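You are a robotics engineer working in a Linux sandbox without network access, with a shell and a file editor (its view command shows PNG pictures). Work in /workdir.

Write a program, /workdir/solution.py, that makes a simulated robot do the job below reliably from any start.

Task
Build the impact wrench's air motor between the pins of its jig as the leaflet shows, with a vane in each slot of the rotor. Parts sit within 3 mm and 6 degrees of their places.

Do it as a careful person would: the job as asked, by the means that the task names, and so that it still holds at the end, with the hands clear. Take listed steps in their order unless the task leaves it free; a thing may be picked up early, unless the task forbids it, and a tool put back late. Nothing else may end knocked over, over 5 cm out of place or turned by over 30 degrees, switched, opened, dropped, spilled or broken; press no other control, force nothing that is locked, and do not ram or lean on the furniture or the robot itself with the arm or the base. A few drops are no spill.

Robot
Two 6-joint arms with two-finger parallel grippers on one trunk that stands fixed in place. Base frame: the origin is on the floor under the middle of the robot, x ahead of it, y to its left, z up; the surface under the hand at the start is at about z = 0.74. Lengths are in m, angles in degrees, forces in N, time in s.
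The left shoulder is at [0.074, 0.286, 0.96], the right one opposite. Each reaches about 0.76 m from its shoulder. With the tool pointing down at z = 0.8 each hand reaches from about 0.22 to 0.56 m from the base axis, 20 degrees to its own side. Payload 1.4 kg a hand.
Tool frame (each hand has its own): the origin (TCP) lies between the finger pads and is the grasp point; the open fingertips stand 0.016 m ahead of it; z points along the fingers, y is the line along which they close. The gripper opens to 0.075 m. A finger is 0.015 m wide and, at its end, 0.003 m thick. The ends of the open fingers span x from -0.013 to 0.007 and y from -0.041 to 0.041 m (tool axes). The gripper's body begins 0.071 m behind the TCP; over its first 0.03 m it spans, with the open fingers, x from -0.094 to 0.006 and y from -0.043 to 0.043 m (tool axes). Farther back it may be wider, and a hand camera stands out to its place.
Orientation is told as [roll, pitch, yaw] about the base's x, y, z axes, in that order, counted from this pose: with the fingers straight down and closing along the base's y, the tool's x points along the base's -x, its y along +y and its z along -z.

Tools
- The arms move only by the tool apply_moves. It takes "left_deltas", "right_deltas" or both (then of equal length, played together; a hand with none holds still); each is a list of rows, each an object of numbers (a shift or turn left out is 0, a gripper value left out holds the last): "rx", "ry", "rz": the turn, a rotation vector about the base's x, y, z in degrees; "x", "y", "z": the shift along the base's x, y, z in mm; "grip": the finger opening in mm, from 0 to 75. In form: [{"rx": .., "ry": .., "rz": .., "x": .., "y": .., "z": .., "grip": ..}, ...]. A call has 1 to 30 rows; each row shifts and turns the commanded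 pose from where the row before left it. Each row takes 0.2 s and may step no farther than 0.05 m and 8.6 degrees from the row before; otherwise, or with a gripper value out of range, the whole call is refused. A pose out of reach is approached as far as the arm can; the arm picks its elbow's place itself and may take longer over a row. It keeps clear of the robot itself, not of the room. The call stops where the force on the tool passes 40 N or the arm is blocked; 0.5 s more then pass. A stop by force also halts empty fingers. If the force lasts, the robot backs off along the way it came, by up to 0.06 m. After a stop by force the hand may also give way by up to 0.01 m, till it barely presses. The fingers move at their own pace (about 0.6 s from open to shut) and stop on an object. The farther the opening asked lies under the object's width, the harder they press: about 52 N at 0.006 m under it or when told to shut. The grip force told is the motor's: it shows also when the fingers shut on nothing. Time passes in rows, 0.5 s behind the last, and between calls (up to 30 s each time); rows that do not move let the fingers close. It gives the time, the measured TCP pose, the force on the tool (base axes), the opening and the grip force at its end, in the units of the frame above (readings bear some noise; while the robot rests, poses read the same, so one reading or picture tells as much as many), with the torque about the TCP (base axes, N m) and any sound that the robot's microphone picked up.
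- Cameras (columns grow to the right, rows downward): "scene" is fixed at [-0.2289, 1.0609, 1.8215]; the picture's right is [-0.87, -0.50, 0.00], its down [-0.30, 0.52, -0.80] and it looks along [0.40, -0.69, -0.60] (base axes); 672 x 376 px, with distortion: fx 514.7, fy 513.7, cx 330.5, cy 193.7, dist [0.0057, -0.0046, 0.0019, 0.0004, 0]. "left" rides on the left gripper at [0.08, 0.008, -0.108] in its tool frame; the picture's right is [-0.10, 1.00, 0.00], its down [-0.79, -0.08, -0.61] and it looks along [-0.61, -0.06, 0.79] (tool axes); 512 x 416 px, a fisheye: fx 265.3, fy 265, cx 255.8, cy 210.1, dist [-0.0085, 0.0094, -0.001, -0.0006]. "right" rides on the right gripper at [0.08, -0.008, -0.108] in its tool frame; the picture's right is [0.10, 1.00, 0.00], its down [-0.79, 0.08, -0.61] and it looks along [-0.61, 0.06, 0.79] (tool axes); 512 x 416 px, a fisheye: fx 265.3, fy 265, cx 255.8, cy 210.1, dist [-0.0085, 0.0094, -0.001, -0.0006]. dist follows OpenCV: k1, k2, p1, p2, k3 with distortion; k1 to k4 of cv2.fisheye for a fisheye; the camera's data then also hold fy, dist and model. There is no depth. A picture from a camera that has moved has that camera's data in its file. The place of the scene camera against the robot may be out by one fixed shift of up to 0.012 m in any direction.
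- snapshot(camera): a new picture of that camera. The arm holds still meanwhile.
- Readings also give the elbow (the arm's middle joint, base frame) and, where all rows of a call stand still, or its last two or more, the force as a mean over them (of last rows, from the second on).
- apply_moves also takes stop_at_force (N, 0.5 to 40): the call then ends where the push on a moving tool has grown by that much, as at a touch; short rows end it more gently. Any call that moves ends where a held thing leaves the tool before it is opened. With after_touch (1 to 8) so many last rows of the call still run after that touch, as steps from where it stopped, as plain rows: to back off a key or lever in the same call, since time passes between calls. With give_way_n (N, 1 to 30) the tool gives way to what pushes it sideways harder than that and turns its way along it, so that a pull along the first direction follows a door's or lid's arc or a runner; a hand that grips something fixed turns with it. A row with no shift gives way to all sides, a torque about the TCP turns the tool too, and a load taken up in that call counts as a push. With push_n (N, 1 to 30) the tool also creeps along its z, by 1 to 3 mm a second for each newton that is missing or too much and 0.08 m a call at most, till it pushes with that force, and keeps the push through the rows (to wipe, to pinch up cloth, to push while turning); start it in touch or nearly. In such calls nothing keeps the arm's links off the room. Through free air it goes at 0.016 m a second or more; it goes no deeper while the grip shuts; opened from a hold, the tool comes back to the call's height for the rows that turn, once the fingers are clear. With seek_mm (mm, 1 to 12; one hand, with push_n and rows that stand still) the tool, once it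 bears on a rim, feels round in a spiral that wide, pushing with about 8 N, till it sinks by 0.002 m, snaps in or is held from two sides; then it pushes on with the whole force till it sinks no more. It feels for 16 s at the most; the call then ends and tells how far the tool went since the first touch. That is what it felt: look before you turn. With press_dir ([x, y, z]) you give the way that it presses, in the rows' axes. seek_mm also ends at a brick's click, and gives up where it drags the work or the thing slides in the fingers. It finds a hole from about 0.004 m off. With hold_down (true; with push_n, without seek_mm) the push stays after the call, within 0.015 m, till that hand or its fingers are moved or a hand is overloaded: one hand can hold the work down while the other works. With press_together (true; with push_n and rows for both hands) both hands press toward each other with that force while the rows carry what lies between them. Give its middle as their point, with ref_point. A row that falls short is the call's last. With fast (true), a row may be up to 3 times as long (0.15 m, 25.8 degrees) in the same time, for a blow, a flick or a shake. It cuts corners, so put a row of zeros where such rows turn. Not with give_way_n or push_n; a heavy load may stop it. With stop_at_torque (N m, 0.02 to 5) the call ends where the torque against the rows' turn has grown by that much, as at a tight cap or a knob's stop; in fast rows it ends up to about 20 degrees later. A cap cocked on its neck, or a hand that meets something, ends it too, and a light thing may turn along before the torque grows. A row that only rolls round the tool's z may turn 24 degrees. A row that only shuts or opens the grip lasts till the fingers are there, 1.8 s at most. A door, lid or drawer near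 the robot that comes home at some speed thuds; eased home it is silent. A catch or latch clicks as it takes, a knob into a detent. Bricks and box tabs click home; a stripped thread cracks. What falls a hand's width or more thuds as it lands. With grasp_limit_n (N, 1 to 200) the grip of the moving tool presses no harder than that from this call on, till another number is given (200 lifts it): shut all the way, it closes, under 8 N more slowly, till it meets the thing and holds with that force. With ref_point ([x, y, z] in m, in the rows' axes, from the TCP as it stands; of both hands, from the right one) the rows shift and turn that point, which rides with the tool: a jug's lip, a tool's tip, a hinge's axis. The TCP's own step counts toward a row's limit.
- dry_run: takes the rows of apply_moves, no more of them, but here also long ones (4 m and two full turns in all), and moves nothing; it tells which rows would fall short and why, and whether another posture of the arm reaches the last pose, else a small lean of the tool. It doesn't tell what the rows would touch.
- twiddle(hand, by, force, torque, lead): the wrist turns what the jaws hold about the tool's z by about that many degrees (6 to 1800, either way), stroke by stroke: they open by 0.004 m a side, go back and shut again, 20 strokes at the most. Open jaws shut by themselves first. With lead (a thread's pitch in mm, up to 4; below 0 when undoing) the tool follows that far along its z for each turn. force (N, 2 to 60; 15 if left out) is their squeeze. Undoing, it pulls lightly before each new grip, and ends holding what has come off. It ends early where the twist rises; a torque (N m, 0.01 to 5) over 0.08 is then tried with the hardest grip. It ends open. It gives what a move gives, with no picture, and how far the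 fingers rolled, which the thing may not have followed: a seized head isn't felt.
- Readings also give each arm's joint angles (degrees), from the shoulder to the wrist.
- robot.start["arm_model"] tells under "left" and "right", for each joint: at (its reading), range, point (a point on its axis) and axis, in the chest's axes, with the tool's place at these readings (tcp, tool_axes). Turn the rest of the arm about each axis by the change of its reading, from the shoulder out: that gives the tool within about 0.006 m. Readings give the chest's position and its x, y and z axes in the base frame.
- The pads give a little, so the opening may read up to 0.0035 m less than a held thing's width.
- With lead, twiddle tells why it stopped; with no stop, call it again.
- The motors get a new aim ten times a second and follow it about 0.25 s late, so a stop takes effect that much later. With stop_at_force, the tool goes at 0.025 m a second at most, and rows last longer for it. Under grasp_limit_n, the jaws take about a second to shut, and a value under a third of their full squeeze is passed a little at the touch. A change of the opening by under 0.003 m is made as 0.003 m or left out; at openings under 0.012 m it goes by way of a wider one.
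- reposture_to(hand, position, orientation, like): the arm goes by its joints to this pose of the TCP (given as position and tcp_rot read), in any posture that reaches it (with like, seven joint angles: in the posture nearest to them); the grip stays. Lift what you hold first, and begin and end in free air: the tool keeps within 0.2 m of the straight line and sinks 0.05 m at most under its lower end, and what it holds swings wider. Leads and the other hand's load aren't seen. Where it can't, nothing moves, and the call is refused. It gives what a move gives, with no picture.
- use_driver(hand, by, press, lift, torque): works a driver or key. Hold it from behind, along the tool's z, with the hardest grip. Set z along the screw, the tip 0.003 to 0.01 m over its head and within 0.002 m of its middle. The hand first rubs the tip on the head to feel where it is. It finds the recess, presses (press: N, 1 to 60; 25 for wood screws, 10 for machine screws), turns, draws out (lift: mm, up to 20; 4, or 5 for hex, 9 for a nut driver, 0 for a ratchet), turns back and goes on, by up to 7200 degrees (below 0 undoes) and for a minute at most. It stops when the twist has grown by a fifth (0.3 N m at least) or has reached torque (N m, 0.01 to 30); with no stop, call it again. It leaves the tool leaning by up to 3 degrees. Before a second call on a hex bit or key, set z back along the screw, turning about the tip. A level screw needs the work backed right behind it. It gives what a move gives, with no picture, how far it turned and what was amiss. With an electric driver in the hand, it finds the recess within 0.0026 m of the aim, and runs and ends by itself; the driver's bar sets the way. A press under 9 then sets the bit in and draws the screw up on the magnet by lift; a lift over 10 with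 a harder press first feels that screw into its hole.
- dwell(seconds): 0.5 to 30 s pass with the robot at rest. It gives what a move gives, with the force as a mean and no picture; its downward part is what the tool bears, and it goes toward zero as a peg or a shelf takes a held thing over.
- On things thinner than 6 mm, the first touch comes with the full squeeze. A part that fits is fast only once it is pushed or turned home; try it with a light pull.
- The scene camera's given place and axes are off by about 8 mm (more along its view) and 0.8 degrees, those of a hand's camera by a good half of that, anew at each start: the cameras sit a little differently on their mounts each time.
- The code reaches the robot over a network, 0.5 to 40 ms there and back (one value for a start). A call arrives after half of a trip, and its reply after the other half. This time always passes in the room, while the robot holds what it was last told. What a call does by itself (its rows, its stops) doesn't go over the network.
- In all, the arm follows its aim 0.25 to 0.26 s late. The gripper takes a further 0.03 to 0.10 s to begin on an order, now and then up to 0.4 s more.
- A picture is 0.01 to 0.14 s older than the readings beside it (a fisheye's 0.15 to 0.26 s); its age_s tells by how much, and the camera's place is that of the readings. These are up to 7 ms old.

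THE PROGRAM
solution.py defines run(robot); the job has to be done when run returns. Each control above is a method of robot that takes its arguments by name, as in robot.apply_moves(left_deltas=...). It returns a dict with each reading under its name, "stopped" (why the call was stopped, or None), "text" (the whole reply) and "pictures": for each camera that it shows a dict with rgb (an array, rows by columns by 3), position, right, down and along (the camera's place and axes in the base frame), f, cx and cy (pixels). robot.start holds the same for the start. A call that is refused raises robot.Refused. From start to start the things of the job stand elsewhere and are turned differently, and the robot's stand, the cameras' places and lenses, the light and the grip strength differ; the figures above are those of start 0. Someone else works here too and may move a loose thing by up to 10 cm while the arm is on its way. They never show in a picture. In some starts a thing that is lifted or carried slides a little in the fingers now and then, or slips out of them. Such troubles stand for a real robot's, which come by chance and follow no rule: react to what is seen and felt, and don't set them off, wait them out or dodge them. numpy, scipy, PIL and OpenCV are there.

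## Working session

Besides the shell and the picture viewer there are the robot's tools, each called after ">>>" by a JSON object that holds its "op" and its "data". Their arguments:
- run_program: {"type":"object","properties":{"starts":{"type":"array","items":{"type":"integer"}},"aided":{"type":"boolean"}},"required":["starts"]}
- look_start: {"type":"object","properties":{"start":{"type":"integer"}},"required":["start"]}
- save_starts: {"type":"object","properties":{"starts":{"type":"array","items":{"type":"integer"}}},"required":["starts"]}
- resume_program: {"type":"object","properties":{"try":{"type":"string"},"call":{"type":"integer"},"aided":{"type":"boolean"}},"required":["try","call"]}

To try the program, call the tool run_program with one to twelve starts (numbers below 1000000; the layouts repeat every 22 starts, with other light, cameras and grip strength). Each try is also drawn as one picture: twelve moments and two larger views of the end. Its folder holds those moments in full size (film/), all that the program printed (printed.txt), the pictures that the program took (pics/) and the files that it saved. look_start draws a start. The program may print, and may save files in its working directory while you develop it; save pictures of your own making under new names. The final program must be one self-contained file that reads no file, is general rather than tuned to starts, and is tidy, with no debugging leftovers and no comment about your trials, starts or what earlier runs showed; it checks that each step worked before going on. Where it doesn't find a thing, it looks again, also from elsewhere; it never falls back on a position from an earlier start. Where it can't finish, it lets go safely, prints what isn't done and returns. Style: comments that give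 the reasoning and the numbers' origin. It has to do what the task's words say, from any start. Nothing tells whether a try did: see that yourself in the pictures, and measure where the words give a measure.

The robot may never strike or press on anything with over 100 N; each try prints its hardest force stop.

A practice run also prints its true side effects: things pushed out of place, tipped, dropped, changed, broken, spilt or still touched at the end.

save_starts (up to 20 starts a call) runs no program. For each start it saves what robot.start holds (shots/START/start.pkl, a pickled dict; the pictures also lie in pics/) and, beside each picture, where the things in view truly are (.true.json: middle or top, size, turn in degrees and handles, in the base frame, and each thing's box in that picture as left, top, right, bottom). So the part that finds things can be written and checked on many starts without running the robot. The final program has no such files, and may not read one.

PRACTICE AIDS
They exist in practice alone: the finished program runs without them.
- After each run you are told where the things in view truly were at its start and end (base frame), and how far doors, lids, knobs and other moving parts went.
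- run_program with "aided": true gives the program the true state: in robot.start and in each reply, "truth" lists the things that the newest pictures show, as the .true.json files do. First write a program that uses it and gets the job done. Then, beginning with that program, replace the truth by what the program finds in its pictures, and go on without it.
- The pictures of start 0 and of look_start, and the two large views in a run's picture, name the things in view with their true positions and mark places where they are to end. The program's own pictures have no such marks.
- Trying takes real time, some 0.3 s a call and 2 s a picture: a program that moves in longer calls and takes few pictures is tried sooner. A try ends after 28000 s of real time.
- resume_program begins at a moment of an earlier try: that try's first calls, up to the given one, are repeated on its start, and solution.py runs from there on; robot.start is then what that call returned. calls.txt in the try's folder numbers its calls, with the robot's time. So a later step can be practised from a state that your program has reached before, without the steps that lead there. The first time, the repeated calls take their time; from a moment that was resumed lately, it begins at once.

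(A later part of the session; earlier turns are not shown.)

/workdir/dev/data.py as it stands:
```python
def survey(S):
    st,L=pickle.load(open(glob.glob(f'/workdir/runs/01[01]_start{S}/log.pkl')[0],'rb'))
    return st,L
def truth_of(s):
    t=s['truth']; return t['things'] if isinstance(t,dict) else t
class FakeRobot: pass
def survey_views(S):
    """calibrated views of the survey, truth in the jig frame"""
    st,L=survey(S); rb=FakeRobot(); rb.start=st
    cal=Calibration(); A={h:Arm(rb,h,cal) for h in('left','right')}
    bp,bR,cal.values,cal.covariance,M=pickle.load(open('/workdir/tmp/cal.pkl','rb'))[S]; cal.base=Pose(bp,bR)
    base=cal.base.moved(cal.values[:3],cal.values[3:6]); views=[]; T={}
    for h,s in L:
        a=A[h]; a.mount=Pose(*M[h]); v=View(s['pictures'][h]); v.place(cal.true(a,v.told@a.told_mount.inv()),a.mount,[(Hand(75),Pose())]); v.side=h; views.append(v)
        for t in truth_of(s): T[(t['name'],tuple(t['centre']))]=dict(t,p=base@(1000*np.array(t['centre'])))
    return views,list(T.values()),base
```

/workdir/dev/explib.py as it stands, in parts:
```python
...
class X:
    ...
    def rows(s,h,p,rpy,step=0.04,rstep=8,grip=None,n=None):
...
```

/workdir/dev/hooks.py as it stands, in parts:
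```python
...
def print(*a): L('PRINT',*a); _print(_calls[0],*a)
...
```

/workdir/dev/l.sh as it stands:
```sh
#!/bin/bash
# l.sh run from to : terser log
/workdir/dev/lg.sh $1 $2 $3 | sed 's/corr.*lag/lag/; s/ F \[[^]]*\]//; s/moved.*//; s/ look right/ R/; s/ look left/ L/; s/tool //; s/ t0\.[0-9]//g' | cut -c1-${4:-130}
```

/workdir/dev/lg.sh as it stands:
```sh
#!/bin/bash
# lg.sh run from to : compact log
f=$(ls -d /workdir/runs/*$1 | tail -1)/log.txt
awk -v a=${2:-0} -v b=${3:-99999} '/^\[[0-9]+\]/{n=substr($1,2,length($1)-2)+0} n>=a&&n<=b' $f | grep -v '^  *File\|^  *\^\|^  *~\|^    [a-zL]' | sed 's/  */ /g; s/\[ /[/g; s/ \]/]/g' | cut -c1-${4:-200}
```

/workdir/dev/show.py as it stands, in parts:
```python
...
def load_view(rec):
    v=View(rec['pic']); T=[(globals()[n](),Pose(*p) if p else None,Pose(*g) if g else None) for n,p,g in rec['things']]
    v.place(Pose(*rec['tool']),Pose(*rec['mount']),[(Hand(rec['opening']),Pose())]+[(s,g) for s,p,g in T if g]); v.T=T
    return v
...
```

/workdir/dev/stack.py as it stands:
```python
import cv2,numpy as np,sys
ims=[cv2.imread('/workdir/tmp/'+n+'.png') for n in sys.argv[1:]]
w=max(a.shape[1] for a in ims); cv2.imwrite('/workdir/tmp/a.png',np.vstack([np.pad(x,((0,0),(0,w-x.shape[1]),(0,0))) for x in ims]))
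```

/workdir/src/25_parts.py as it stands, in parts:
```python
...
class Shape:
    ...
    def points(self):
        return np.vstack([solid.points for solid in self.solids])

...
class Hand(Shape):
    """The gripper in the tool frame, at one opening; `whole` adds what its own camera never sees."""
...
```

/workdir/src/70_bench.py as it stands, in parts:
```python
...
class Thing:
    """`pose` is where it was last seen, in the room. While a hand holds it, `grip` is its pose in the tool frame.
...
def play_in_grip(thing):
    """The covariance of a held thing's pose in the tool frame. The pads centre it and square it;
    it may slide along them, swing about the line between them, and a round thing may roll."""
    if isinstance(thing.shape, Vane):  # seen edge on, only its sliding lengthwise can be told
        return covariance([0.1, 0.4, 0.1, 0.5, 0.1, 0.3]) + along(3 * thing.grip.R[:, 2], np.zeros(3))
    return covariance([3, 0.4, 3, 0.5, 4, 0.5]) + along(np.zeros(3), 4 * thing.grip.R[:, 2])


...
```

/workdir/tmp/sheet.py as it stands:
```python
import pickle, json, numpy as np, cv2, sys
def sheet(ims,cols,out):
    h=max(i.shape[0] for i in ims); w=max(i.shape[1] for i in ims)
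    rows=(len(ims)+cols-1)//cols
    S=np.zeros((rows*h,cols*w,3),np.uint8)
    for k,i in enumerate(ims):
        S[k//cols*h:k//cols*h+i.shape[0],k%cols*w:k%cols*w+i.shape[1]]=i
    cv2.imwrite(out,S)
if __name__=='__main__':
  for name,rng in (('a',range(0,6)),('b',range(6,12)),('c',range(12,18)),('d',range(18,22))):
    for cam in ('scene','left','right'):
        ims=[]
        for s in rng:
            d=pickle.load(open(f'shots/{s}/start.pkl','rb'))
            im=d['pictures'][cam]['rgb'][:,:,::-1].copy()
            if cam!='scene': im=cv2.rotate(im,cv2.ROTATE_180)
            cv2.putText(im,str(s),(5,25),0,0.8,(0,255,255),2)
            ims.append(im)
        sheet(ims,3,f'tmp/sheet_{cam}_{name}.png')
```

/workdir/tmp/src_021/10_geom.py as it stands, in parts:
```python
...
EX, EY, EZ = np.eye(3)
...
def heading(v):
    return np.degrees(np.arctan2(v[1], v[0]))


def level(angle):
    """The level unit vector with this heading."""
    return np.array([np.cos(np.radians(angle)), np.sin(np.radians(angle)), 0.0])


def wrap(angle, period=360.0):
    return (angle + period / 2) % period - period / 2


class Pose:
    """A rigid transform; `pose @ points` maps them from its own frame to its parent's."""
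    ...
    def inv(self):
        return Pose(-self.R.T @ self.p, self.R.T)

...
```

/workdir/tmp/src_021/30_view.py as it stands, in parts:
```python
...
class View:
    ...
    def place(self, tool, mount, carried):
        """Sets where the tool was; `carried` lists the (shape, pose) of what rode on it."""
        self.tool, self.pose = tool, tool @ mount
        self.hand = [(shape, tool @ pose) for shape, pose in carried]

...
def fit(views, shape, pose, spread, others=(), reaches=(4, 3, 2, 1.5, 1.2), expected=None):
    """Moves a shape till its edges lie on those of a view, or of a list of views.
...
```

```bash
cd /workdir && cat > tmp/k1.py <<'E'
exec(open('/workdir/dev/common.py').read())
for a in sys.argv[1:]:
    run,ns=a.split(':'); V=pickle.load(open(glob.glob(f'/workdir/runs/*{run}/views.pkl')[-1],'rb'))
    for n in ns.split(','):
        r=V[int(n)]; T=Pose(*r['tool']); h=Hand(r['opening'],True); z=T.R[:,2]; yaw=heading(np.cross(T.R[:,1],EZ)); lean=np.degrees(np.arctan2(z@level(yaw),-z[2]))
        P=T@h.points; k=P[:,2].argmin(); print(run,n,'z %.1f lean %.1f roll %.1f'%(T.p[2],lean,np.degrees(T.R[2,1])),'lowest %.1f'%P[k,2],h.points[k], 'at',P[k,:2].round())
E
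python tmp/k1.py 023_start146:196,199,283,286,289,292,405,408 023_start149:130,133,136,139 023_start150:248,251,254,257 023_start139:143; dev/l.sh 023_start149 250 290 150;  dev/l.sh 023_start150 305 345 150
```

```text
023_start146 196 z 23.0 lean -40.9 roll 0.9 lowest 4.3 [-94. -62. -58.] at [ 42. 217.]
023_start146 199 z 24.1 lean -40.8 roll 0.8 lowest 5.7 [-94. -62. -58.] at [ 41. 216.]
023_start146 283 z 32.1 lean -44.8 roll -1.8 lowest 5.2 [-94.  62. -58.] at [-117.  232.]
023_start146 286 z 31.6 lean -45.4 roll -1.0 lowest 4.2 [-94.  62. -58.] at [-116.  235.]
023_start146 289 z 31.6 lean -45.0 roll -1.9 lowest 4.2 [-94.  62. -58.] at [-117.  233.]
023_start146 292 z 31.4 lean -45.1 roll -1.0 lowest 4.6 [-94.  62. -58.] at [-117.  233.]
023_start146 405 z 23.2 lean -39.7 roll -4.1 lowest 3.6 [-94.  62. -58.] at [-118.  236.]
023_start146 408 z 27.1 lean -39.7 roll -3.9 lowest 7.7 [-94.  62. -58.] at [-119.  236.]
023_start149 130 z 36.6 lean -45.1 roll -0.3 lowest 10.6 [-94.  62. -58.] at [-124.  221.]
023_start149 133 z 34.5 lean -45.9 roll 2.8 lowest 4.4 [-94. -62. -58.] at [ -8. 177.]
023_start149 136 z 33.4 lean -46.1 roll 1.4 lowest 4.5 [-94. -62. -58.] at [ -8. 177.]
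023_start149 139 z 34.7 lean -46.1 roll 2.5 lowest 4.6 [-94. -62. -58.] at [ -8. 177.]
023_start150 248 z 35.5 lean -45.4 roll -4.3 lowest 4.9 [-94.  62. -58.] at [-100.  333.]
023_start150 251 z 29.8 lean -45.8 roll -0.0 lowest 2.7 [-94.  62. -58.] at [-98. 333.]
023_start150 254 z 31.0 lean -45.4 roll 3.1 lowest 1.6 [-94. -62. -58.] at [-14. 241.]
023_start150 257 z 33.5 lean -47.6 roll 2.4 lowest 0.6 [-94. -62. -58.] at [-13. 241.]
023_start139 143 z 25.4 lean -41.0 roll 0.4 lowest 7.1 [-94. -62. -58.] at [-28. 118.]
[251] L A [-104.3 97.8 32.6] lag [-0.1 0.8 0.4] open 34.3 
[251] see rotor True 0.66/201 [-127.3 41.8 14.5] y8.7 t89.8 
[254] L A [-105.1 96. 23.8] lag [0.8 0.2 1.1] open 34.3 
[254] see rotor True 0.47/294 [-127.4 41.6 15.2] y9.1 t89.4 
[259] grip 0.75/181 [3.1 -0.1 -3.1 -0.2 1.7 -0.5]
[259] L A [3.1 12.1 142.3] lag [0.6 1.3 2.5] open 9.2 held [3.5 8.6 83.2] y-139.3 t1.7
[259] >> enter [3. 0. 68.] y-140.0
[259] >> align [3. 0. 71.] y-140.0
[262] grip 0.76/140 [0.6 -0. -1.1 0.3 0.6 0.2]
[262] L A [-0.2 4.8 122.6] lag [-1.4 2.1 -3.6] open 9.2 held [0.1 1.5 63.7] y-140.5 t1.3
[262] miss [1.2 -3. -7.3 -1.3 0.4 -0.5]
[265] grip 0.79/166 [0.1 -0. -0.1 0.1 0.1 -0.1]
[265] L A [-0. 5.3 128.5] lag [-2.6 3.1 -5.] open 9.2 held [0.3 1.2 69.7] y-139.8
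[265] miss [1.3 -2.7 -1.3 -0.7 -0.2 0.2]
[268] grip 0.78/172 [0.1 0. -0.1 -0. 0.1 -0.1]
[268] L A [1.1 6. 130.4] lag [-3. 3.2 -3.9] open 9.2 held [1.7 1.3 71.7] y-139.7
[268] miss [0.2 -1.8 0.7 -0. -0.5 0.3]
[271] grip 0.77/175 [-0. 0. 0. -0.2 -0. -0.2]
[271] L A [0.9 5.3 130.4] lag [-3.5 3. -3.7] open 9.2 held [1.9 0.8 71.6] y-139.8
[271] miss [0.3 -1.3 0.6 -0.1 -0. 0.2]
[271] >> lower [3. 0. 61.] y-140.0
[274] grip 0.76/123 [0. 0. -0.2 0.1 -0.3 0.1]
[274] L A [2.6 3.9 120.1] lag [-3.2 2.7 -3.3] open 9.2 held [3.6 -0.2 61.5] y-139.9
[274] miss [-0.3 0.5 0.5 0. -0. 0.1]
[274] << lower 0.5
[274] >> seat [3. 0. 48.] y-140.0
[274] >> lower [3. 0. 48.] y-140.0
[277] grip 0.68/89 [-0. 0. 0.3 -0.1 0.2 -0.]
[277] L A [2.8 3.1 106.8] lag [-2.8 2.4 -3.8] open 9.2 held [3.8 -1. 48.] y-139.8
[277] miss [0. 1.3 0. -0.3 0.2 0.2]
[277] << lower 0.0
[277] >> enter [0. 0. 39.] y-140.0
[277] >> align [0. 0. 42.] y-140.0
[280] grip 0.67/84 [0. -0. 0.3 0. 0.4 0.1]
[280] L A [0.6 4.3 101.6] lag [-2.2 3.1 -2.8] open 9.2 held [1.3 -0.3 42.6] y-139.6
[280] miss [-0.8 1.1 0.6 -0.6 0. 0.4]
[283] grip 0.67/70 [0.1 -0. -0. 0.2 0.2 0.2]
[283] L A [-2. 5.3 100.4] lag [-2.8 3.4 -3.5] open 9.2 held [-0.8 0.5 41.4] y-140.3
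[283] miss [0.3 -0.9 -0.6 -0.1 0.4 -0.3]
[286] grip 0.66/78 [0. 0.1 -0.3 0. -0.2 -0.]
[286] L A [-1.3 4.5 100.4] lag [-2.7 2.9 -3.9] open 9.2 held [-0.3 -0.4 41.6] y-139.9
[286] miss [0.5 0.1 -0.4 0.1 -0.2 0.1]
[286] >> lower [0. 0. 32.] y-140.0
[289] grip 0.70/54 [0.2 -0. -1. -0. -0.6 -0.]
[289] L A [-1.4 4.7 91.4] lag [-2.6 3. -3.3] open 9.2 held [-0.4 0.9 33.] y-140.3
[289] miss [-0.3 -0.9 1. 0.6 -0.1 -0.3]
[289] << lower 1.0
[289] >> seat [0. 0. 28.] y-140.0
[289] >> lower [0. 0. 28.] y-140.0
[307] L A [-139.1 220.3 57.7] lag [0.1 0.1 0.3] open 34.3 
[307] see rotor True 0.73/199 [-185.8 180.8 18.5] y28.4 t90.5 
[310] L A [-141.4 217.3 34.1] lag [-0.9 0. -0.8] open 34.3 
[310] see rotor True 0.72/179 [-184.6 179.1 17.8] y30.8 t90.4 
[313] L A [-136.9 217.2 27.7] lag [0.7 -0.1 1.] open 34.3 
[313] see rotor True 0.74/201 [-184.7 178.2 17.1] y31.4 t90.2 
[316] L A [-139.3 214.7 24.9] lag [1. 0.2 0.9] open 34.3 
[316] see rotor True 0.73/200 [-184.5 176.7 16.] y31.9 t89.3 
[321] grip 0.79/294 [1.5 -0.1 -1.5 1. -0.1 0.9]
[321] L A [-7.7 -4.2 136.] lag [-3.1 -0.5 -2.5] open 8.9 held [-3.6 -2.3 76.5] y8.4 t1.5
[321] >> enter [3. 0. 68.] y10.0
[321] >> align [3. 0. 71.] y10.0
[324] grip 0.84/172 [0.1 -0.1 -0.1 0.2 0.2 0.1]
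[324] L A [-2.9 0.2 128.5] lag [-3.9 0.4 -4.4] open 8.9 held [2.5 1.8 69.1] y9.6
[324] miss [-0.2 1.9 -1.9 -0.1 0.3 -0.4]
[327] grip 0.81/181 [-0. 0. 0.2 -0.1 -0.1 -0.]
[327] L A [-3.5 -2.5 131.4] lag [-4.4 0.2 -3.4] open 8.9 held [2.6 -0.6 72.] y10.0
[327] miss [-0.5 -0.5 1. -0. -0.3 0.]
[327] >> lower [3. 0. 61.] y10.0
[330] grip 0.81/245 [-0.1 0. 0. 0.1 -0.1 0.1]
[330] L A [-3.2 -2.8 120.3] lag [-3.9 0.3 -3.5] open 8.9 held [3. -0.7 61.1] y9.8
[330] miss [-0.1 -0.7 0.1 0.2 -0.4 -0.2]
[330] << lower 0.1
[330] >> seat [3. 0. 48.] y10.0
[330] >> lower [3. 0. 48.] y10.0
[333] grip 0.77/212 [0.1 0. -0.1 -0.1 0. -0.1]
[333] L A [-3.1 -2.9 107.6] lag [-3.9 1. -3.2] open 8.9 held [2.5 -0.8 48.2] y10.1
[333] miss [-0.6 -0.7 0.2 0.2 -0.1 0.1]
[333] << lower 0.2
[333] >> enter [0. 0. 39.] y10.0
[333] >> align [0. 0. 42.] y10.0
[336] grip 0.76/77 [0.1 0. -0. -0. 0.1 0.]
[336] L A [-6. -1.7 100.2] lag [-4.6 0.3 -4.7] open 8.9 held [-0.4 0.2 40.8] y10.4
[336] miss [-0.4 0.3 -1.2 0.1 0.1 0.4]
[336] >> lower [0. 0. 32.] y10.0
[339] grip 0.75/171 [-0.2 -0. 0.1 0.2 -0.1 0.1]
[339] L A [-5.7 -2.1 92.5] lag [-4.4 0.5 -3.5] open 8.9 held [0.2 0.1 33.2] y9.8
[339] miss [0.2 0.1 1.2 0.2 -0.2 -0.2]
[339] << lower 1.2
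[339] >> seat [0. 0. 28.] y10.0
[339] >> lower [0. 0. 28.] y10.0
[342] grip 0.71/33 [0.6 -0. -0.6 0. 0.3 -0.]
[342] L A [-5.7 -2.2 87.9] lag [-4. 0.9 -4.] open 8.9 held [-0.6 -0.3 28.5] y9.7
[342] miss [-0.6 -0.2 0.5 0.2 0. -0.3]
[342] << lower 0.5
[342] >> let_go
```

```bash
cd /workdir && ls runs/023_start146 | head -30; sed -n '198,206p;408,413p' runs/023_start146/calls.txt | cut -c1-400; sed -n '254,260p' runs/023_start149/calls.txt | cut -c1-300; sed -n '39,44p' runs/023_start141/calls.txt | cut -c1-300; python dev/show.py 023_start146,023_start146 3 440 199,408 Rotor
```

```text
calls.txt
ck0.pkl
ck157.pkl
ck202.pkl
ck250.pkl
ck292.pkl
ck339.pkl
ck343.pkl
ck35.pkl
ck392.pkl
ck411.pkl
ck459.pkl
ck77.pkl
film
film.png
log.txt
pics
printed.txt
solution.py
truth.pkl
views.pkl
198 281.6 s dwell
199 281.6 s snapshot
200 282.7 s apply_moves
201 284.6 s apply_moves
202 287.5 s apply_moves
203 288.5 s dwell
204 288.5 s snapshot
205 293.2 s apply_moves
206 294.2 s dwell
408 637.7 s snapshot
409 638.8 s apply_moves
410 640.7 s apply_moves
411 642.7 s apply_moves
412 643.8 s dwell
413 643.8 s snapshot
254 390.0 s snapshot
255 391.2 s apply_moves
256 393.1 s apply_moves
257 398.8 s apply_moves
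258 399.8 s dwell
259 399.8 s snapshot
260 402.4 s apply_moves
39 63.0 s dwell
40 63.0 s snapshot
41 64.6 s apply_moves
42 67.0 s apply_moves
43 68.0 s dwell
44 68.0 s snapshot
```

View /workdir/tmp/a.png

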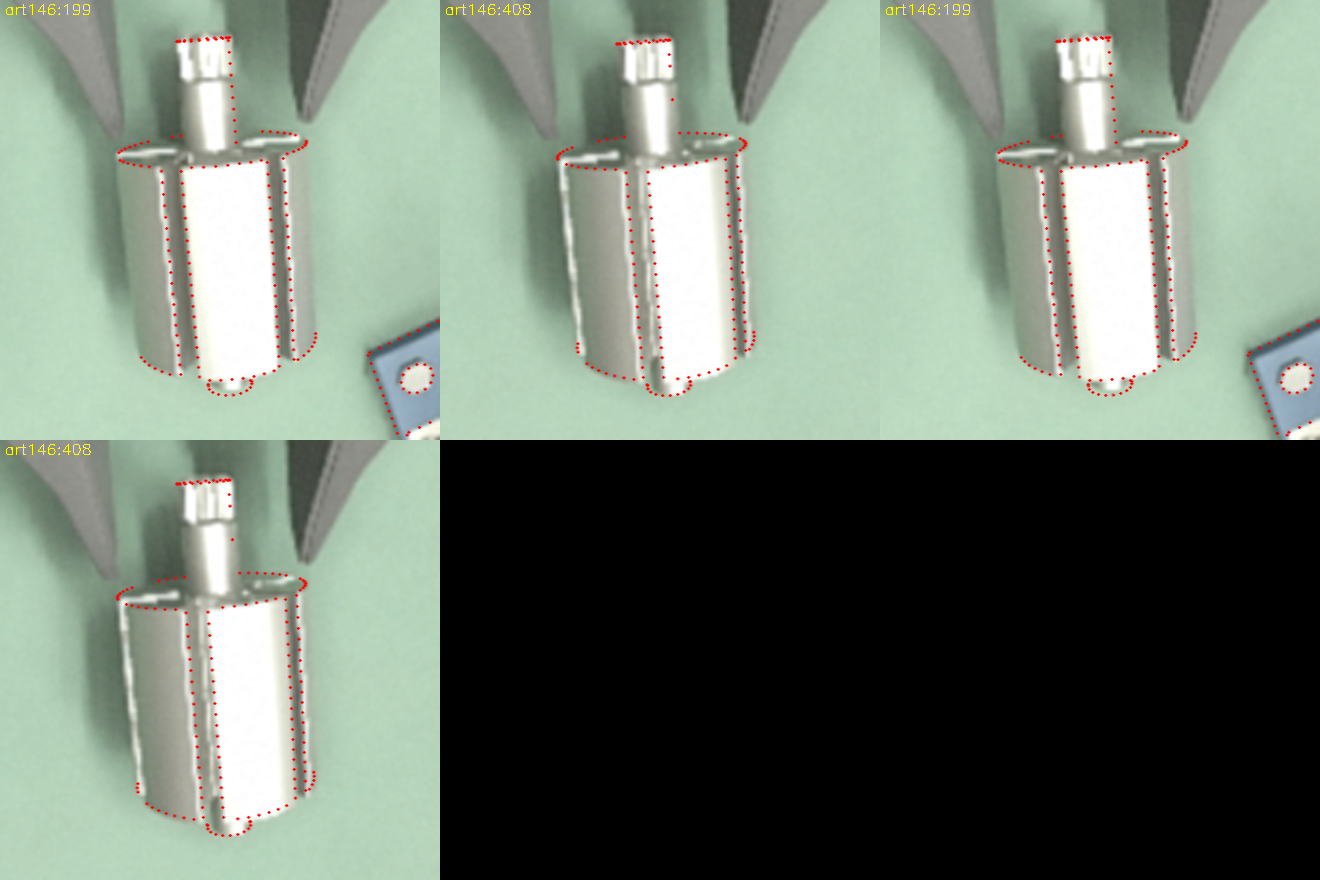

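```bash
cd /workdir && cat > solution.py <<'E'
import numpy as np
def run(robot):
    def snap(tag):
        r=robot.dwell(seconds=0.5); robot.snapshot(camera='left'); print(tag,r['time_s'],r['left_grip_width'],r['left_gripper_force'],r['left_position'])
    snap('shut')
    for k in range(4):
        r=robot.apply_moves(left_deltas=[{'z':6}]*4); snap(('up',r['stopped']))
    for k in range(5):
        r=robot.apply_moves(left_deltas=[{'rx':5,'y':-6,'z':3}]*3); snap(('turn',r['stopped']))
E
```

```text
(no output)
```

>>> {"op": "resume_program", "data": {"try": "023_start146", "call": 200, "aided": true}}

```text
start 146: the program ran to its end; ended at 303 s after 29 calls; force stops 0; side effects: none; picture: runs/024_start146/film.png
truly, at the start (base frame, m): black end plate middle [0.432, 0.063, 0.746], turned -136.0 degrees; motor cylinder middle [0.44, 0.189, 0.76], turned 153.0 degrees; slotted rotor middle [0.622, -0.148, 0.758], turned 87.0 degrees; bronze end plate middle [0.595, 0.113, 0.746], turned -62.0 degrees; fibre vane middle [0.418, -0.088, 0.764], turned -92.0 degrees; fibre vane middle [0.463, -0.09, 0.764], turned -92.0 degrees; fibre vane middle [0.417, -0.123, 0.764], turned -92.0 degrees; fibre vane middle [0.462, -0.125, 0.764], turned -92.0 degrees; fibre vane middle [0.415, -0.158, 0.764], turned -92.0 degrees; fibre vane middle [0.46, -0.16, 0.764], turned -92.0 degrees; vane rack middle [0.48, -0.125, 0.749], turned -92.0 degrees; chisel grease pot middle [0.396, -0.337, 0.76], turned -90.0 degrees; care kit tray middle [0.231, -0.432, 0.752], turned -90.0 degrees; steel planet gear middle [0.416, 0.354, 0.746], turned -90.0 degrees; spare motor brush middle [0.471, -0.377, 0.754], turned -90.0 degrees; red pot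 lid middle [0.398, -0.427, 0.745], turned 90.0 degrees
truly, at the end (base frame, m): black end plate middle [0.551, 0.006, 0.762], turned -90.0 degrees; motor cylinder middle [0.551, 0.006, 0.788], turned -90.0 degrees; slotted rotor middle [0.533, 0.118, 0.758], turned -49.0 degrees; bronze end plate middle [0.595, 0.113, 0.746], turned -62.0 degrees; fibre vane middle [0.418, -0.088, 0.764], turned -92.0 degrees; fibre vane middle [0.463, -0.09, 0.764], turned -92.0 degrees; fibre vane middle [0.417, -0.123, 0.764], turned -92.0 degrees; fibre vane middle [0.462, -0.125, 0.764], turned -92.0 degrees; fibre vane middle [0.415, -0.158, 0.764], turned -92.0 degrees; fibre vane middle [0.46, -0.16, 0.764], turned -92.0 degrees; care kit tray middle [0.231, -0.432, 0.752], turned -90.0 degrees; vane rack middle [0.48, -0.125, 0.749], turned -92.0 degrees; small oil bottle middle [0.396, -0.507, 0.783], turned -90.0 degrees; chisel grease pot middle [0.396, -0.337, 0.76], turned -90.0 degrees; red pot lid middle [0.398, -0.427, 0.745], turned 90.0 degrees; air motor leaflet middle [0.75, 0.006, 0.873], turned -89.0 degrees
shut 283.7 0.0092 49.9 [0.4986, 0.1316, 0.7635]
('up', None) 286.1 0.0092 50.2 [0.4975, 0.1339, 0.7804]
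('up', None) 288.4 0.0092 50.2 [0.4973, 0.1351, 0.8041]
('up', None) 291.0 0.0092 50.1 [0.4985, 0.1346, 0.8306]
('up', None) 293.4 0.0092 50.4 [0.4985, 0.1345, 0.8522]
('turn', None) 295.5 0.0092 49.9 [0.4989, 0.116, 0.8625]
('turn', 'stopped in row 3 (left hand): the held thing left the tool; the commanded pose is now the measured one') 297.9 0.0 38.3 [0.4956, 0.1062, 0.8691]
('turn', None) 299.7 0.0 38.6 [0.4936, 0.1035, 0.8707]
('turn', None) 301.4 0.0 39.2 [0.4913, 0.101, 0.8697]
('turn', None) 303.2 0.0 38.8 [0.4894, 0.0978, 0.871]
```

```bash
cd /workdir && ls runs/024_start146/pics | head -30 | tr '\n' ' '; f=$(ls runs/024_start146/pics/*left.png | tail -10 | head -8 | sed 's/$/:170,140,330,340/'); python dev/v.py tmp/a.png 4 2 $f; cat dev/v.py
```

```text
234_left.json 234_left.png 237_left.json 237_left.png 240_left.json 240_left.png 243_left.json 243_left.png 246_left.json 246_left.png 250_left.json 250_left.png 253_left.json 253_left.png 256_left.json 256_left.png 259_left.json 259_left.png 262_left.json 262_left.png import sys, cv2, numpy as np, json
sys.path.insert(0,'/workdir/tmp')
from sheet import sheet
# usage: v.py out cols scale files...
out,cols,sc=sys.argv[1],int(sys.argv[2]),float(sys.argv[3])
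ims=[]
for f in sys.argv[4:]:
    crop=None
    if ':' in f: f,c=f.split(':'); crop=[int(v) for v in c.split(',')]
    im=cv2.imread(f)
    if crop: im=im[crop[1]:crop[3],crop[0]:crop[2]]
    if 'scene' not in f and 'film' not in f: im=cv2.rotate(im,cv2.ROTATE_180)
    im=cv2.resize(im,None,fx=sc,fy=sc,interpolation=cv2.INTER_CUBIC)
    cv2.putText(im,f.split('/')[-1][:-4],(5,20),0,0.6,(0,255,255),2)
    ims.append(im)
sheet(ims,cols,out)
```

View /workdir/tmp/a.png

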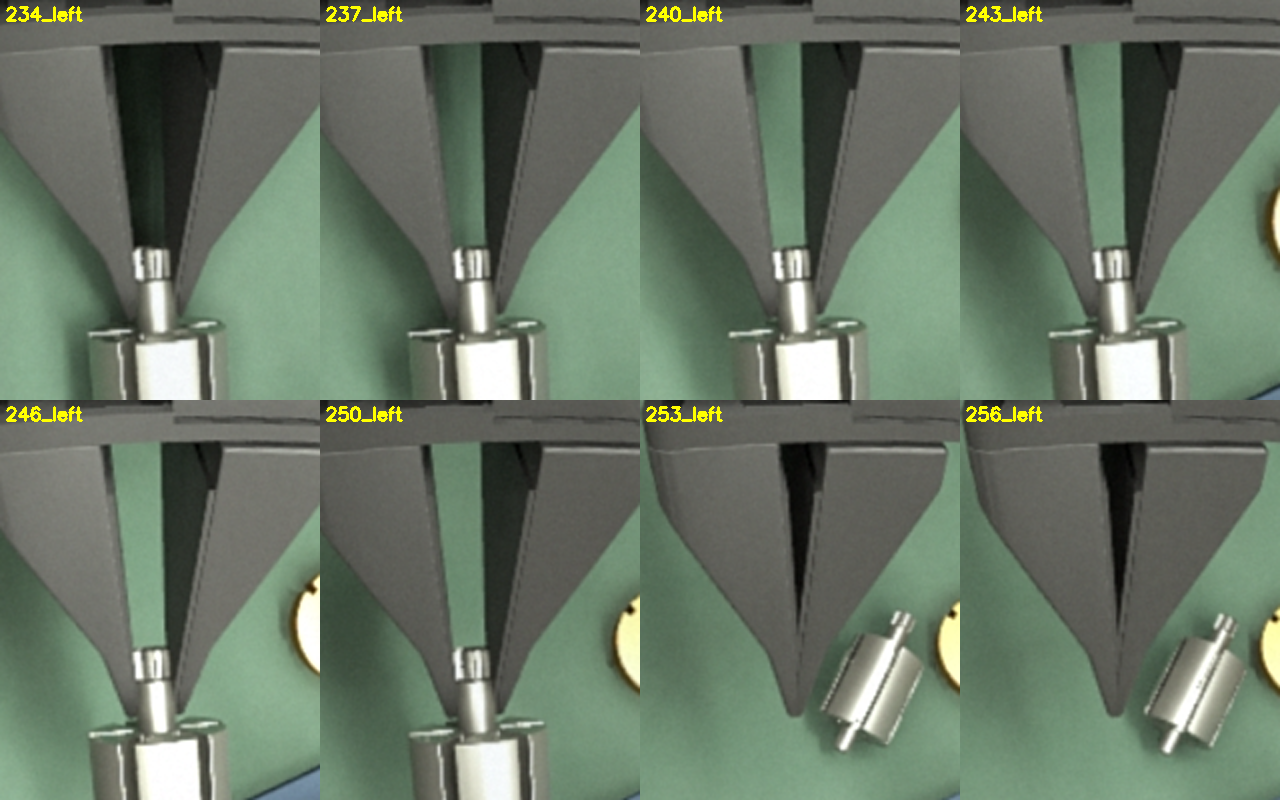

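```bash
cd /workdir && cat > solution.py <<'E'
import numpy as np
def run(robot):
    def go(rows):
        r=robot.apply_moves(left_deltas=rows); print(rows[0],r['stopped'],r['time_s'],r['left_grip_width'],r['left_position'],r['left_tcp_rot'])
    go([{'z':6}]*6)
    for k in range(4): go([{'rx':5,'z':2}]*3)
    robot.dwell(seconds=.5); robot.snapshot(camera='left')
    for k in range(3): go([{'z':10}]*3)
    robot.dwell(seconds=.5); robot.snapshot(camera='left')
E
```

```text
(no output)
```

>>> {"op": "resume_program", "data": {"try": "023_start146", "call": 200}}

```text
start 146: the program ran to its end; ended at 294 s after 12 calls; force stops 0; side effects: vm rotor is still touched; picture: runs/025_start146/film.png
truly, at the start (base frame, m): black end plate middle [0.432, 0.063, 0.746], turned -136.0 degrees; motor cylinder middle [0.44, 0.189, 0.76], turned 153.0 degrees; slotted rotor middle [0.622, -0.148, 0.758], turned 87.0 degrees; bronze end plate middle [0.595, 0.113, 0.746], turned -62.0 degrees; fibre vane middle [0.418, -0.088, 0.764], turned -92.0 degrees; fibre vane middle [0.463, -0.09, 0.764], turned -92.0 degrees; fibre vane middle [0.417, -0.123, 0.764], turned -92.0 degrees; fibre vane middle [0.462, -0.125, 0.764], turned -92.0 degrees; fibre vane middle [0.415, -0.158, 0.764], turned -92.0 degrees; fibre vane middle [0.46, -0.16, 0.764], turned -92.0 degrees; vane rack middle [0.48, -0.125, 0.749], turned -92.0 degrees; chisel grease pot middle [0.396, -0.337, 0.76], turned -90.0 degrees; care kit tray middle [0.231, -0.432, 0.752], turned -90.0 degrees; steel planet gear middle [0.416, 0.354, 0.746], turned -90.0 degrees; spare motor brush middle [0.471, -0.377, 0.754], turned -90.0 degrees; red pot lid middle [0.398,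 -0.427, 0.745], turned 90.0 degrees
truly, at the end (base frame, m): black end plate middle [0.551, 0.006, 0.762], turned -90.0 degrees; motor cylinder middle [0.551, 0.006, 0.788], turned -90.0 degrees; slotted rotor middle [0.481, 0.12, 0.811], turned -130.0 degrees; bronze end plate middle [0.595, 0.113, 0.746], turned -62.0 degrees; fibre vane middle [0.418, -0.088, 0.764], turned -92.0 degrees; fibre vane middle [0.463, -0.09, 0.764], turned -92.0 degrees; fibre vane middle [0.417, -0.123, 0.764], turned -92.0 degrees; fibre vane middle [0.462, -0.125, 0.764], turned -92.0 degrees; fibre vane middle [0.415, -0.158, 0.764], turned -92.0 degrees; fibre vane middle [0.46, -0.16, 0.764], turned -92.0 degrees; steel planet gear middle [0.416, 0.354, 0.746], turned -90.0 degrees; care kit tray middle [0.231, -0.432, 0.752], turned -90.0 degrees; small oil bottle middle [0.396, -0.507, 0.783], turned -90.0 degrees; chisel grease pot middle [0.396, -0.337, 0.76], turned -90.0 degrees; red pot lid middle [0.398, -0.427, 0.745], turned 90.0 degrees; vane rack middle [0.48, -0.125, 0.749], turned -92.0 degrees
{'z': 6} None 284.4 0.0092 [0.4985, 0.1348, 0.7929] [2.1, 39.5, 70.8]
{'rx': 5, 'z': 2} None 285.6 0.0092 [0.4984, 0.1355, 0.8002] [7.4, 25.4, 73.7]
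{'rx': 5, 'z': 2} None 286.9 0.0092 [0.499, 0.1347, 0.8079] [11.3, 11.2, 75.3]
{'rx': 5, 'z': 2} None 288.2 0.0092 [0.4958, 0.1347, 0.8112] [13.2, 1.2, 75.9]
{'rx': 5, 'z': 2} None 289.1 0.0092 [0.4922, 0.1347, 0.812] [13.7, -3.3, 75.8]
{'z': 10} None 291.1 0.0092 [0.4905, 0.1363, 0.8208] [13.4, -3.4, 75.9]
{'z': 10} None 292.0 0.0092 [0.4887, 0.1371, 0.8296] [12.8, -3.4, 76.0]
{'z': 10} None 292.9 0.0092 [0.4868, 0.1386, 0.8385] [12.5, -3.4, 76.0]
```

```bash
cd /workdir && cat > tmp/k2.py <<'E'
# held thing: estimate vs truth (relative to the jig) at looks
exec(open('/workdir/dev/common.py').read())
nm={'BlackPlate':'black','Cylinder':'cyl','BronzePlate':'bronze','Rotor':'rotor'}
for a in sys.argv[1:]:
    run,lo,hi=a.split(':'); d=glob.glob(f'/workdir/runs/*{run}/')[-1]; V=pickle.load(open(d+'views.pkl','rb')); T=pickle.load(open(d+'truth.pkl','rb'))
    jig=np.array([t for t in T[max(n for n in T if any(t[0]=='cyl' for t in T[n]))] if t[0]=='cyl'][0][1:4])*[1,1,0]+[0,0,740]; print(run,jig)
    for n,r in V.items():
        if int(lo)<=n<=int(hi):
            for name,p,g in r['things']:
                if g and name in nm:
                    tool=Pose(*r['tool']); P=tool@Pose(*g); mid=P@(EZ*globals()[name].HEIGHT/2); t=[t for t in T[n] if t[0]==nm[name]]
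                    z=tool.R[:,2]; yaw=heading(np.cross(tool.R[:,1],EZ)); lean=np.degrees(np.arctan2(z@level(yaw),-z[2]))
                    if t: print(n,'hand %.0f/%.0f'%(yaw,lean),'est',mid.round(1),'%.1f t%.1f'%(P.yaw,P.tilt),'true',np.array(t[0][1:4])-jig,t[0][4:])
E
python tmp/k2.py 023_start146:90:156 023_start147:75:104 023_start148:78:120
```

```text
023_start146 [551   6 740]
92 hand 30/49 est [ -1.6  -2.2 114.1] -90.4 t0.7 true [ -1  -3 114] (-93, 1)
95 hand 31/49 est [  1.   -0.3 105.3] -88.9 t0.2 true [  1  -1 105] (-92, 0)
98 hand 30/49 est [ -0.6   0.5 108.9] -90.6 t0.2 true [  0   0 109] (-93, 0)
101 hand 30/50 est [ -0.4   0.1 104.1] -90.5 t1.4 true [  0  -1 104] (-93, 1)
104 hand 29/51 est [  5.4  -3.5 105.7] -90.6 t2.3 true [  6  -4 106] (-93, 2)
108 hand 29/49 est [ -1.4  -2.5 116.8] -90.6 t0.5 true [ -1  -3 117] (-93, 1)
111 hand 30/49 est [  1.4   0.9 109.3] -89.5 t0.3 true [  2   0 109] (-92, 0)
114 hand 30/49 est [  0.9   0.2 108.2] -89.9 t0.3 true [  1  -1 108] (-93, 1)
117 hand 30/48 est [ -0.3   0.5 107.1] -89.1 t0.0 true [  0   0 107] (-93, 1)
120 hand 29/50 est [ -0.   -0.3 104.4] -90.0 t1.3 true [  0  -1 104] (-93, 0)
123 hand 29/49 est [-0.4 -0.5 97.7] -88.5 t0.3 true [ 0 -1 98] (-90, 1)
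126 hand 28/50 est [-4.8 -2.8 50.6] -88.6 t0.8 true [ 0 -1 51] (-91, 0)
129 hand 27/49 est [  2.9   0.7 118.3] -90.8 t0.6 true [  3   0 118] (-93, 1)
132 hand 27/49 est [  1.6   1.3 108.7] -90.3 t0.2 true [  2   1 108] (-92, 1)
135 hand 28/49 est [  1.6  -0.8 106.4] -89.8 t0.3 true [  2  -1 106] (-91, 1)
138 hand 28/49 est [ -0.4   0.2 106.8] -90.0 t0.2 true [  0   0 107] (-92, 1)
141 hand 28/50 est [ -0.2   0.  103.4] -90.0 t1.1 true [  0  -1 103] (-91, 1)
144 hand 28/49 est [ 0.1 -0.  97.2] -88.9 t0.4 true [ 0 -1 97] (-91, 1)
147 hand 27/50 est [-1.2 -0.5 55.2] -89.0 t0.6 true [ 0  0 55] (-91, 0)
150 hand 28/50 est [-1.  -0.2 54.3] -91.7 t1.2 true [ 0  0 54] (-91, 0)
153 hand 29/49 est [-0.8 -0.5 48.5] -90.1 t0.9 true [ 0 -1 49] (-90, 1)
023_start147 [501   5 740]
77 hand 36/34 est [ -2.3  -0.9 108.5] -88.1 t1.4 true [ -2  -1 108] (-90, 2)
80 hand 35/33 est [ -0.8   0.5 107.7] -89.9 t0.3 true [ -1   0 108] (-92, 1)
83 hand 34/34 est [ -0.1   1.  107.2] -90.4 t0.0 true [  0   1 107] (-92, 1)
86 hand 34/34 est [ -0.   -0.5 106.1] -90.1 t0.1 true [  0  -1 106] (-92, 1)
89 hand 34/34 est [  1.1  -1.4 104.6] -90.2 t0.8 true [  1  -2 105] (-92, 1)
92 hand 35/33 est [-0.3 -0.2 98.3] -88.9 t0.3 true [ 0  0 98] (-91, 1)
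95 hand 35/34 est [ 0.5  0.4 50.9] -89.7 t0.9 true [ 0  0 51] (-91, 1)
98 hand 36/35 est [-0.1 -0.1 49.1] -91.0 t0.7 true [ 0  0 49] (-90, 1)
023_start148 [501  55 740]
80 hand 42/20 est [ -3.5  -0.6 112.8] -88.4 t1.0 true [ -3  -1 113] (-91, 0)
83 hand 41/19 est [  1.8   0.8 111.4] -89.3 t0.4 true [  2   1 112] (-91, 1)
86 hand 40/19 est [ -0.5  -0.6 106.3] -90.2 t0.0 true [  0  -1 107] (-92, 1)
89 hand 40/20 est [ -0.1  -0.6 103.5] -90.1 t0.4 true [  0  -1 104] (-92, 1)
92 hand 42/20 est [-0.4  0.4 95.5] -88.8 t0.7 true [ 0  0 96] (-91, 1)
95 hand 42/20 est [ 0.3  0.1 52.5] -88.2 t0.9 true [ 0  0 53] (-91, 0)
98 hand 42/19 est [ 5.   5.5 44.1] -91.6 t2.4 true [ 0  0 48] (-91, 1)
101 hand 43/17 est [ -6.   -4.9 117.8] -86.5 t1.0 true [ -6  -5 118] (-89, 2)
104 hand 40/18 est [  0.5  -0.2 109. ] -90.4 t0.6 true [  1   0 109] (-93, 2)
107 hand 40/19 est [ -0.5   0.3 103.4] -89.9 t0.5 true [  0   0 104] (-92, 1)
110 hand 42/18 est [-0.   0.7 95.3] -88.7 t0.4 true [ 0  1 96] (-91, 1)
113 hand 41/19 est [-0.1 -0.1 51.6] -91.1 t0.8 true [ 0  0 52] (-91, 1)
116 hand 42/18 est [ 0.  -0.1 48.1] -90.1 t0.6 true [ 0  0 48] (-90, 1)
```

```bash
cd /workdir && python dev/show.py 023_start146 3 440 98,123,126 held && cp tmp/a.png tmp/b.png && python dev/show.py 023_start148 3 440 86,95,98 held && python dev/stack.py b a && cp tmp/a.png tmp/b.png && python dev/show.py 023_start148 3 440 86,95,98 held nomarks && python dev/stack.py b a;  dev/l.sh 023_start148 92 98
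```

```text
[92] grip 0.55/254 [-0.2 -0. 0.1 -0. -0.3 -0.]
[92] L A [-3.8 -2.3 112.] lag [-1.8 0.3 -3.4] open 53.4 held [-0.2 0.5 75.5] y-88.8
[92] miss [-0.5 -0.2 -2. 0.7 0.3 1.2]
[92] << lower -2.0
[92] >> seat [0. 0. 28.] y-90.0
[92] >> lower [0. 0. 28.] y-90.0
[95] grip 0.54/166 [-0.1 -0.1 0.1 -0.3 -0.2 -0.5]
[95] L A [-3.2 -2.5 69.] lag [-1.6 0.9 2.] open 53.4 held [0.5 0.4 32.5] y-88.2
[95] miss [-0.4 0.5 4.5 0.7 0.6 1.8]
[95] << lower 4.5
[95] >> lower [0. 0. 25.] y-90.0
[98] grip 0.58/133 [-5.8 1. 6.1 0.5 -1.8 3.4]
[98] L A [-3.1 -2.1 64.5] lag [-1.5 0.4 0.8] open 53.4 held [5.6 6.1 24.1] y-91.6 t2.4
[98] miss [-6.1 5.6 -0.9 1.6 1.8 -1.6]
[98] << TROUBLE lower the cylinder has gone down beside its place
[98] << TROUBLE seat the cylinder has gone down beside its place
```

View /workdir/tmp/a.png

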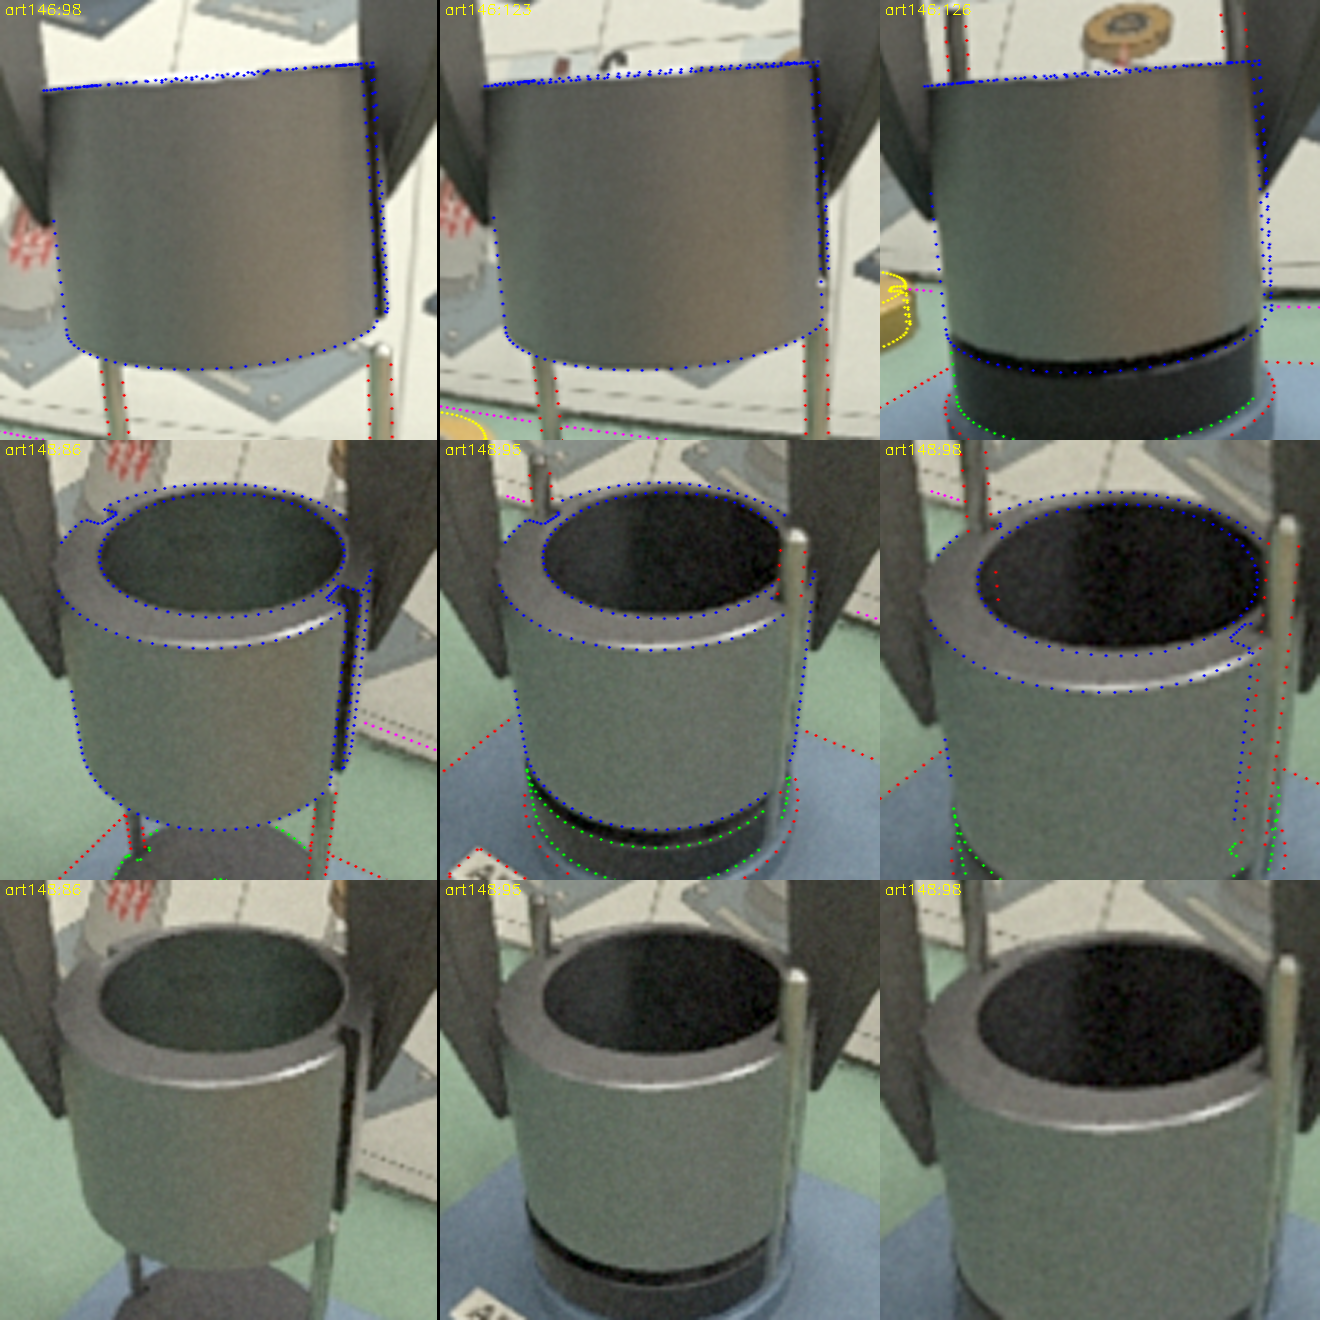

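```bash
cd /workdir && cat > tmp/k3.py <<'E'
# yaw bias of held rings against view azimuth
exec(open('/workdir/dev/common.py').read())
exec(open('/workdir/dev/show.py').read().split("if __name__")[0].split('\n',2)[2])
nm={'BlackPlate':'black','Cylinder':'cyl','BronzePlate':'bronze'}
rows=[]
for d in sorted(glob.glob('/workdir/runs/02[23]*/')):
    V=pickle.load(open(d+'views.pkl','rb')); T=pickle.load(open(d+'truth.pkl','rb')); out={}
    for n,r in V.items():
        for name,p,g in r['things']:
            if g and name in nm and n<9999:
                tool=Pose(*r['tool']); P=tool@Pose(*g); t=[t for t in T[n] if t[0]==nm[name]]
                if not t or P.p[2]<85.5 or np.hypot(*P.p[:2])>8: continue
                eye=P.inv()@(tool@Pose(*r['mount'])).p; H=globals()[name].HEIGHT
                if len(sys.argv)>1:
                    v=load_view(r); s=globals()[name](); v.hand=v.hand[:1]; th=Thing(s); th.grip=Pose(*g); v.place(Pose(),Pose(*r['mount']),[(Hand(r['opening']),Pose())])
                    f=fit(v,s,th.grip,play_in_grip(th),[(s2,tool.inv()@p2) for s2,p2,g2 in v.T if p2 and not g2]); P=tool@f.pose
                out.setdefault(name,[]).append((wrap(heading(eye),180),np.degrees(np.arctan2(eye[2]-H,np.hypot(*eye[:2]))),wrap(P.yaw-t[0][4],180)))
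    for name,o in out.items(): rows.append((name,*np.mean(o,0),len(o),d.split('start')[1][:-1]))
for name in nm:
    print(name,' | '.join('az%.0f el%.0f %+.1f'%r[1:4] for r in sorted(r for r in rows if r[0]==name)))
E
python tmp/k3.py
```

```text
BlackPlate az-39 el14 +0.8 | az7 el39 +0.5 | az8 el41 +0.1 | az20 el24 -0.1 | az21 el18 +0.0 | az38 el34 +0.1 | az38 el35 +0.2 | az39 el40 -0.6 | az40 el36 +0.3 | az40 el36 -0.2 | az42 el26 +0.1 | az43 el32 -0.2 | az44 el24 -0.1 | az44 el27 -0.5 | az44 el30 +0.3 | az57 el31 +0.1
Cylinder az-65 el0 +2.4 | az-63 el13 +1.9 | az-63 el10 +2.1 | az-58 el21 +1.9 | az-57 el11 +1.0 | az-56 el16 +1.6 | az-55 el31 +2.2 | az-53 el33 +2.0 | az-45 el15 +0.7 | az-35 el22 +0.0 | az-31 el13 +0.2 | az2 el30 -0.3 | az2 el24 -0.6 | az20 el30 +0.1 | az27 el20 -0.1 | az40 el24 -1.0
BronzePlate az-58 el39 +0.2 | az-57 el34 +0.9 | az2 el43 -0.3 | az16 el37 -0.1 | az25 el39 +0.2 | az33 el9 -1.4 | az51 el24 -1.0 | az51 el32 -1.1 | az56 el36 -0.9 | az57 el30 -1.3
```

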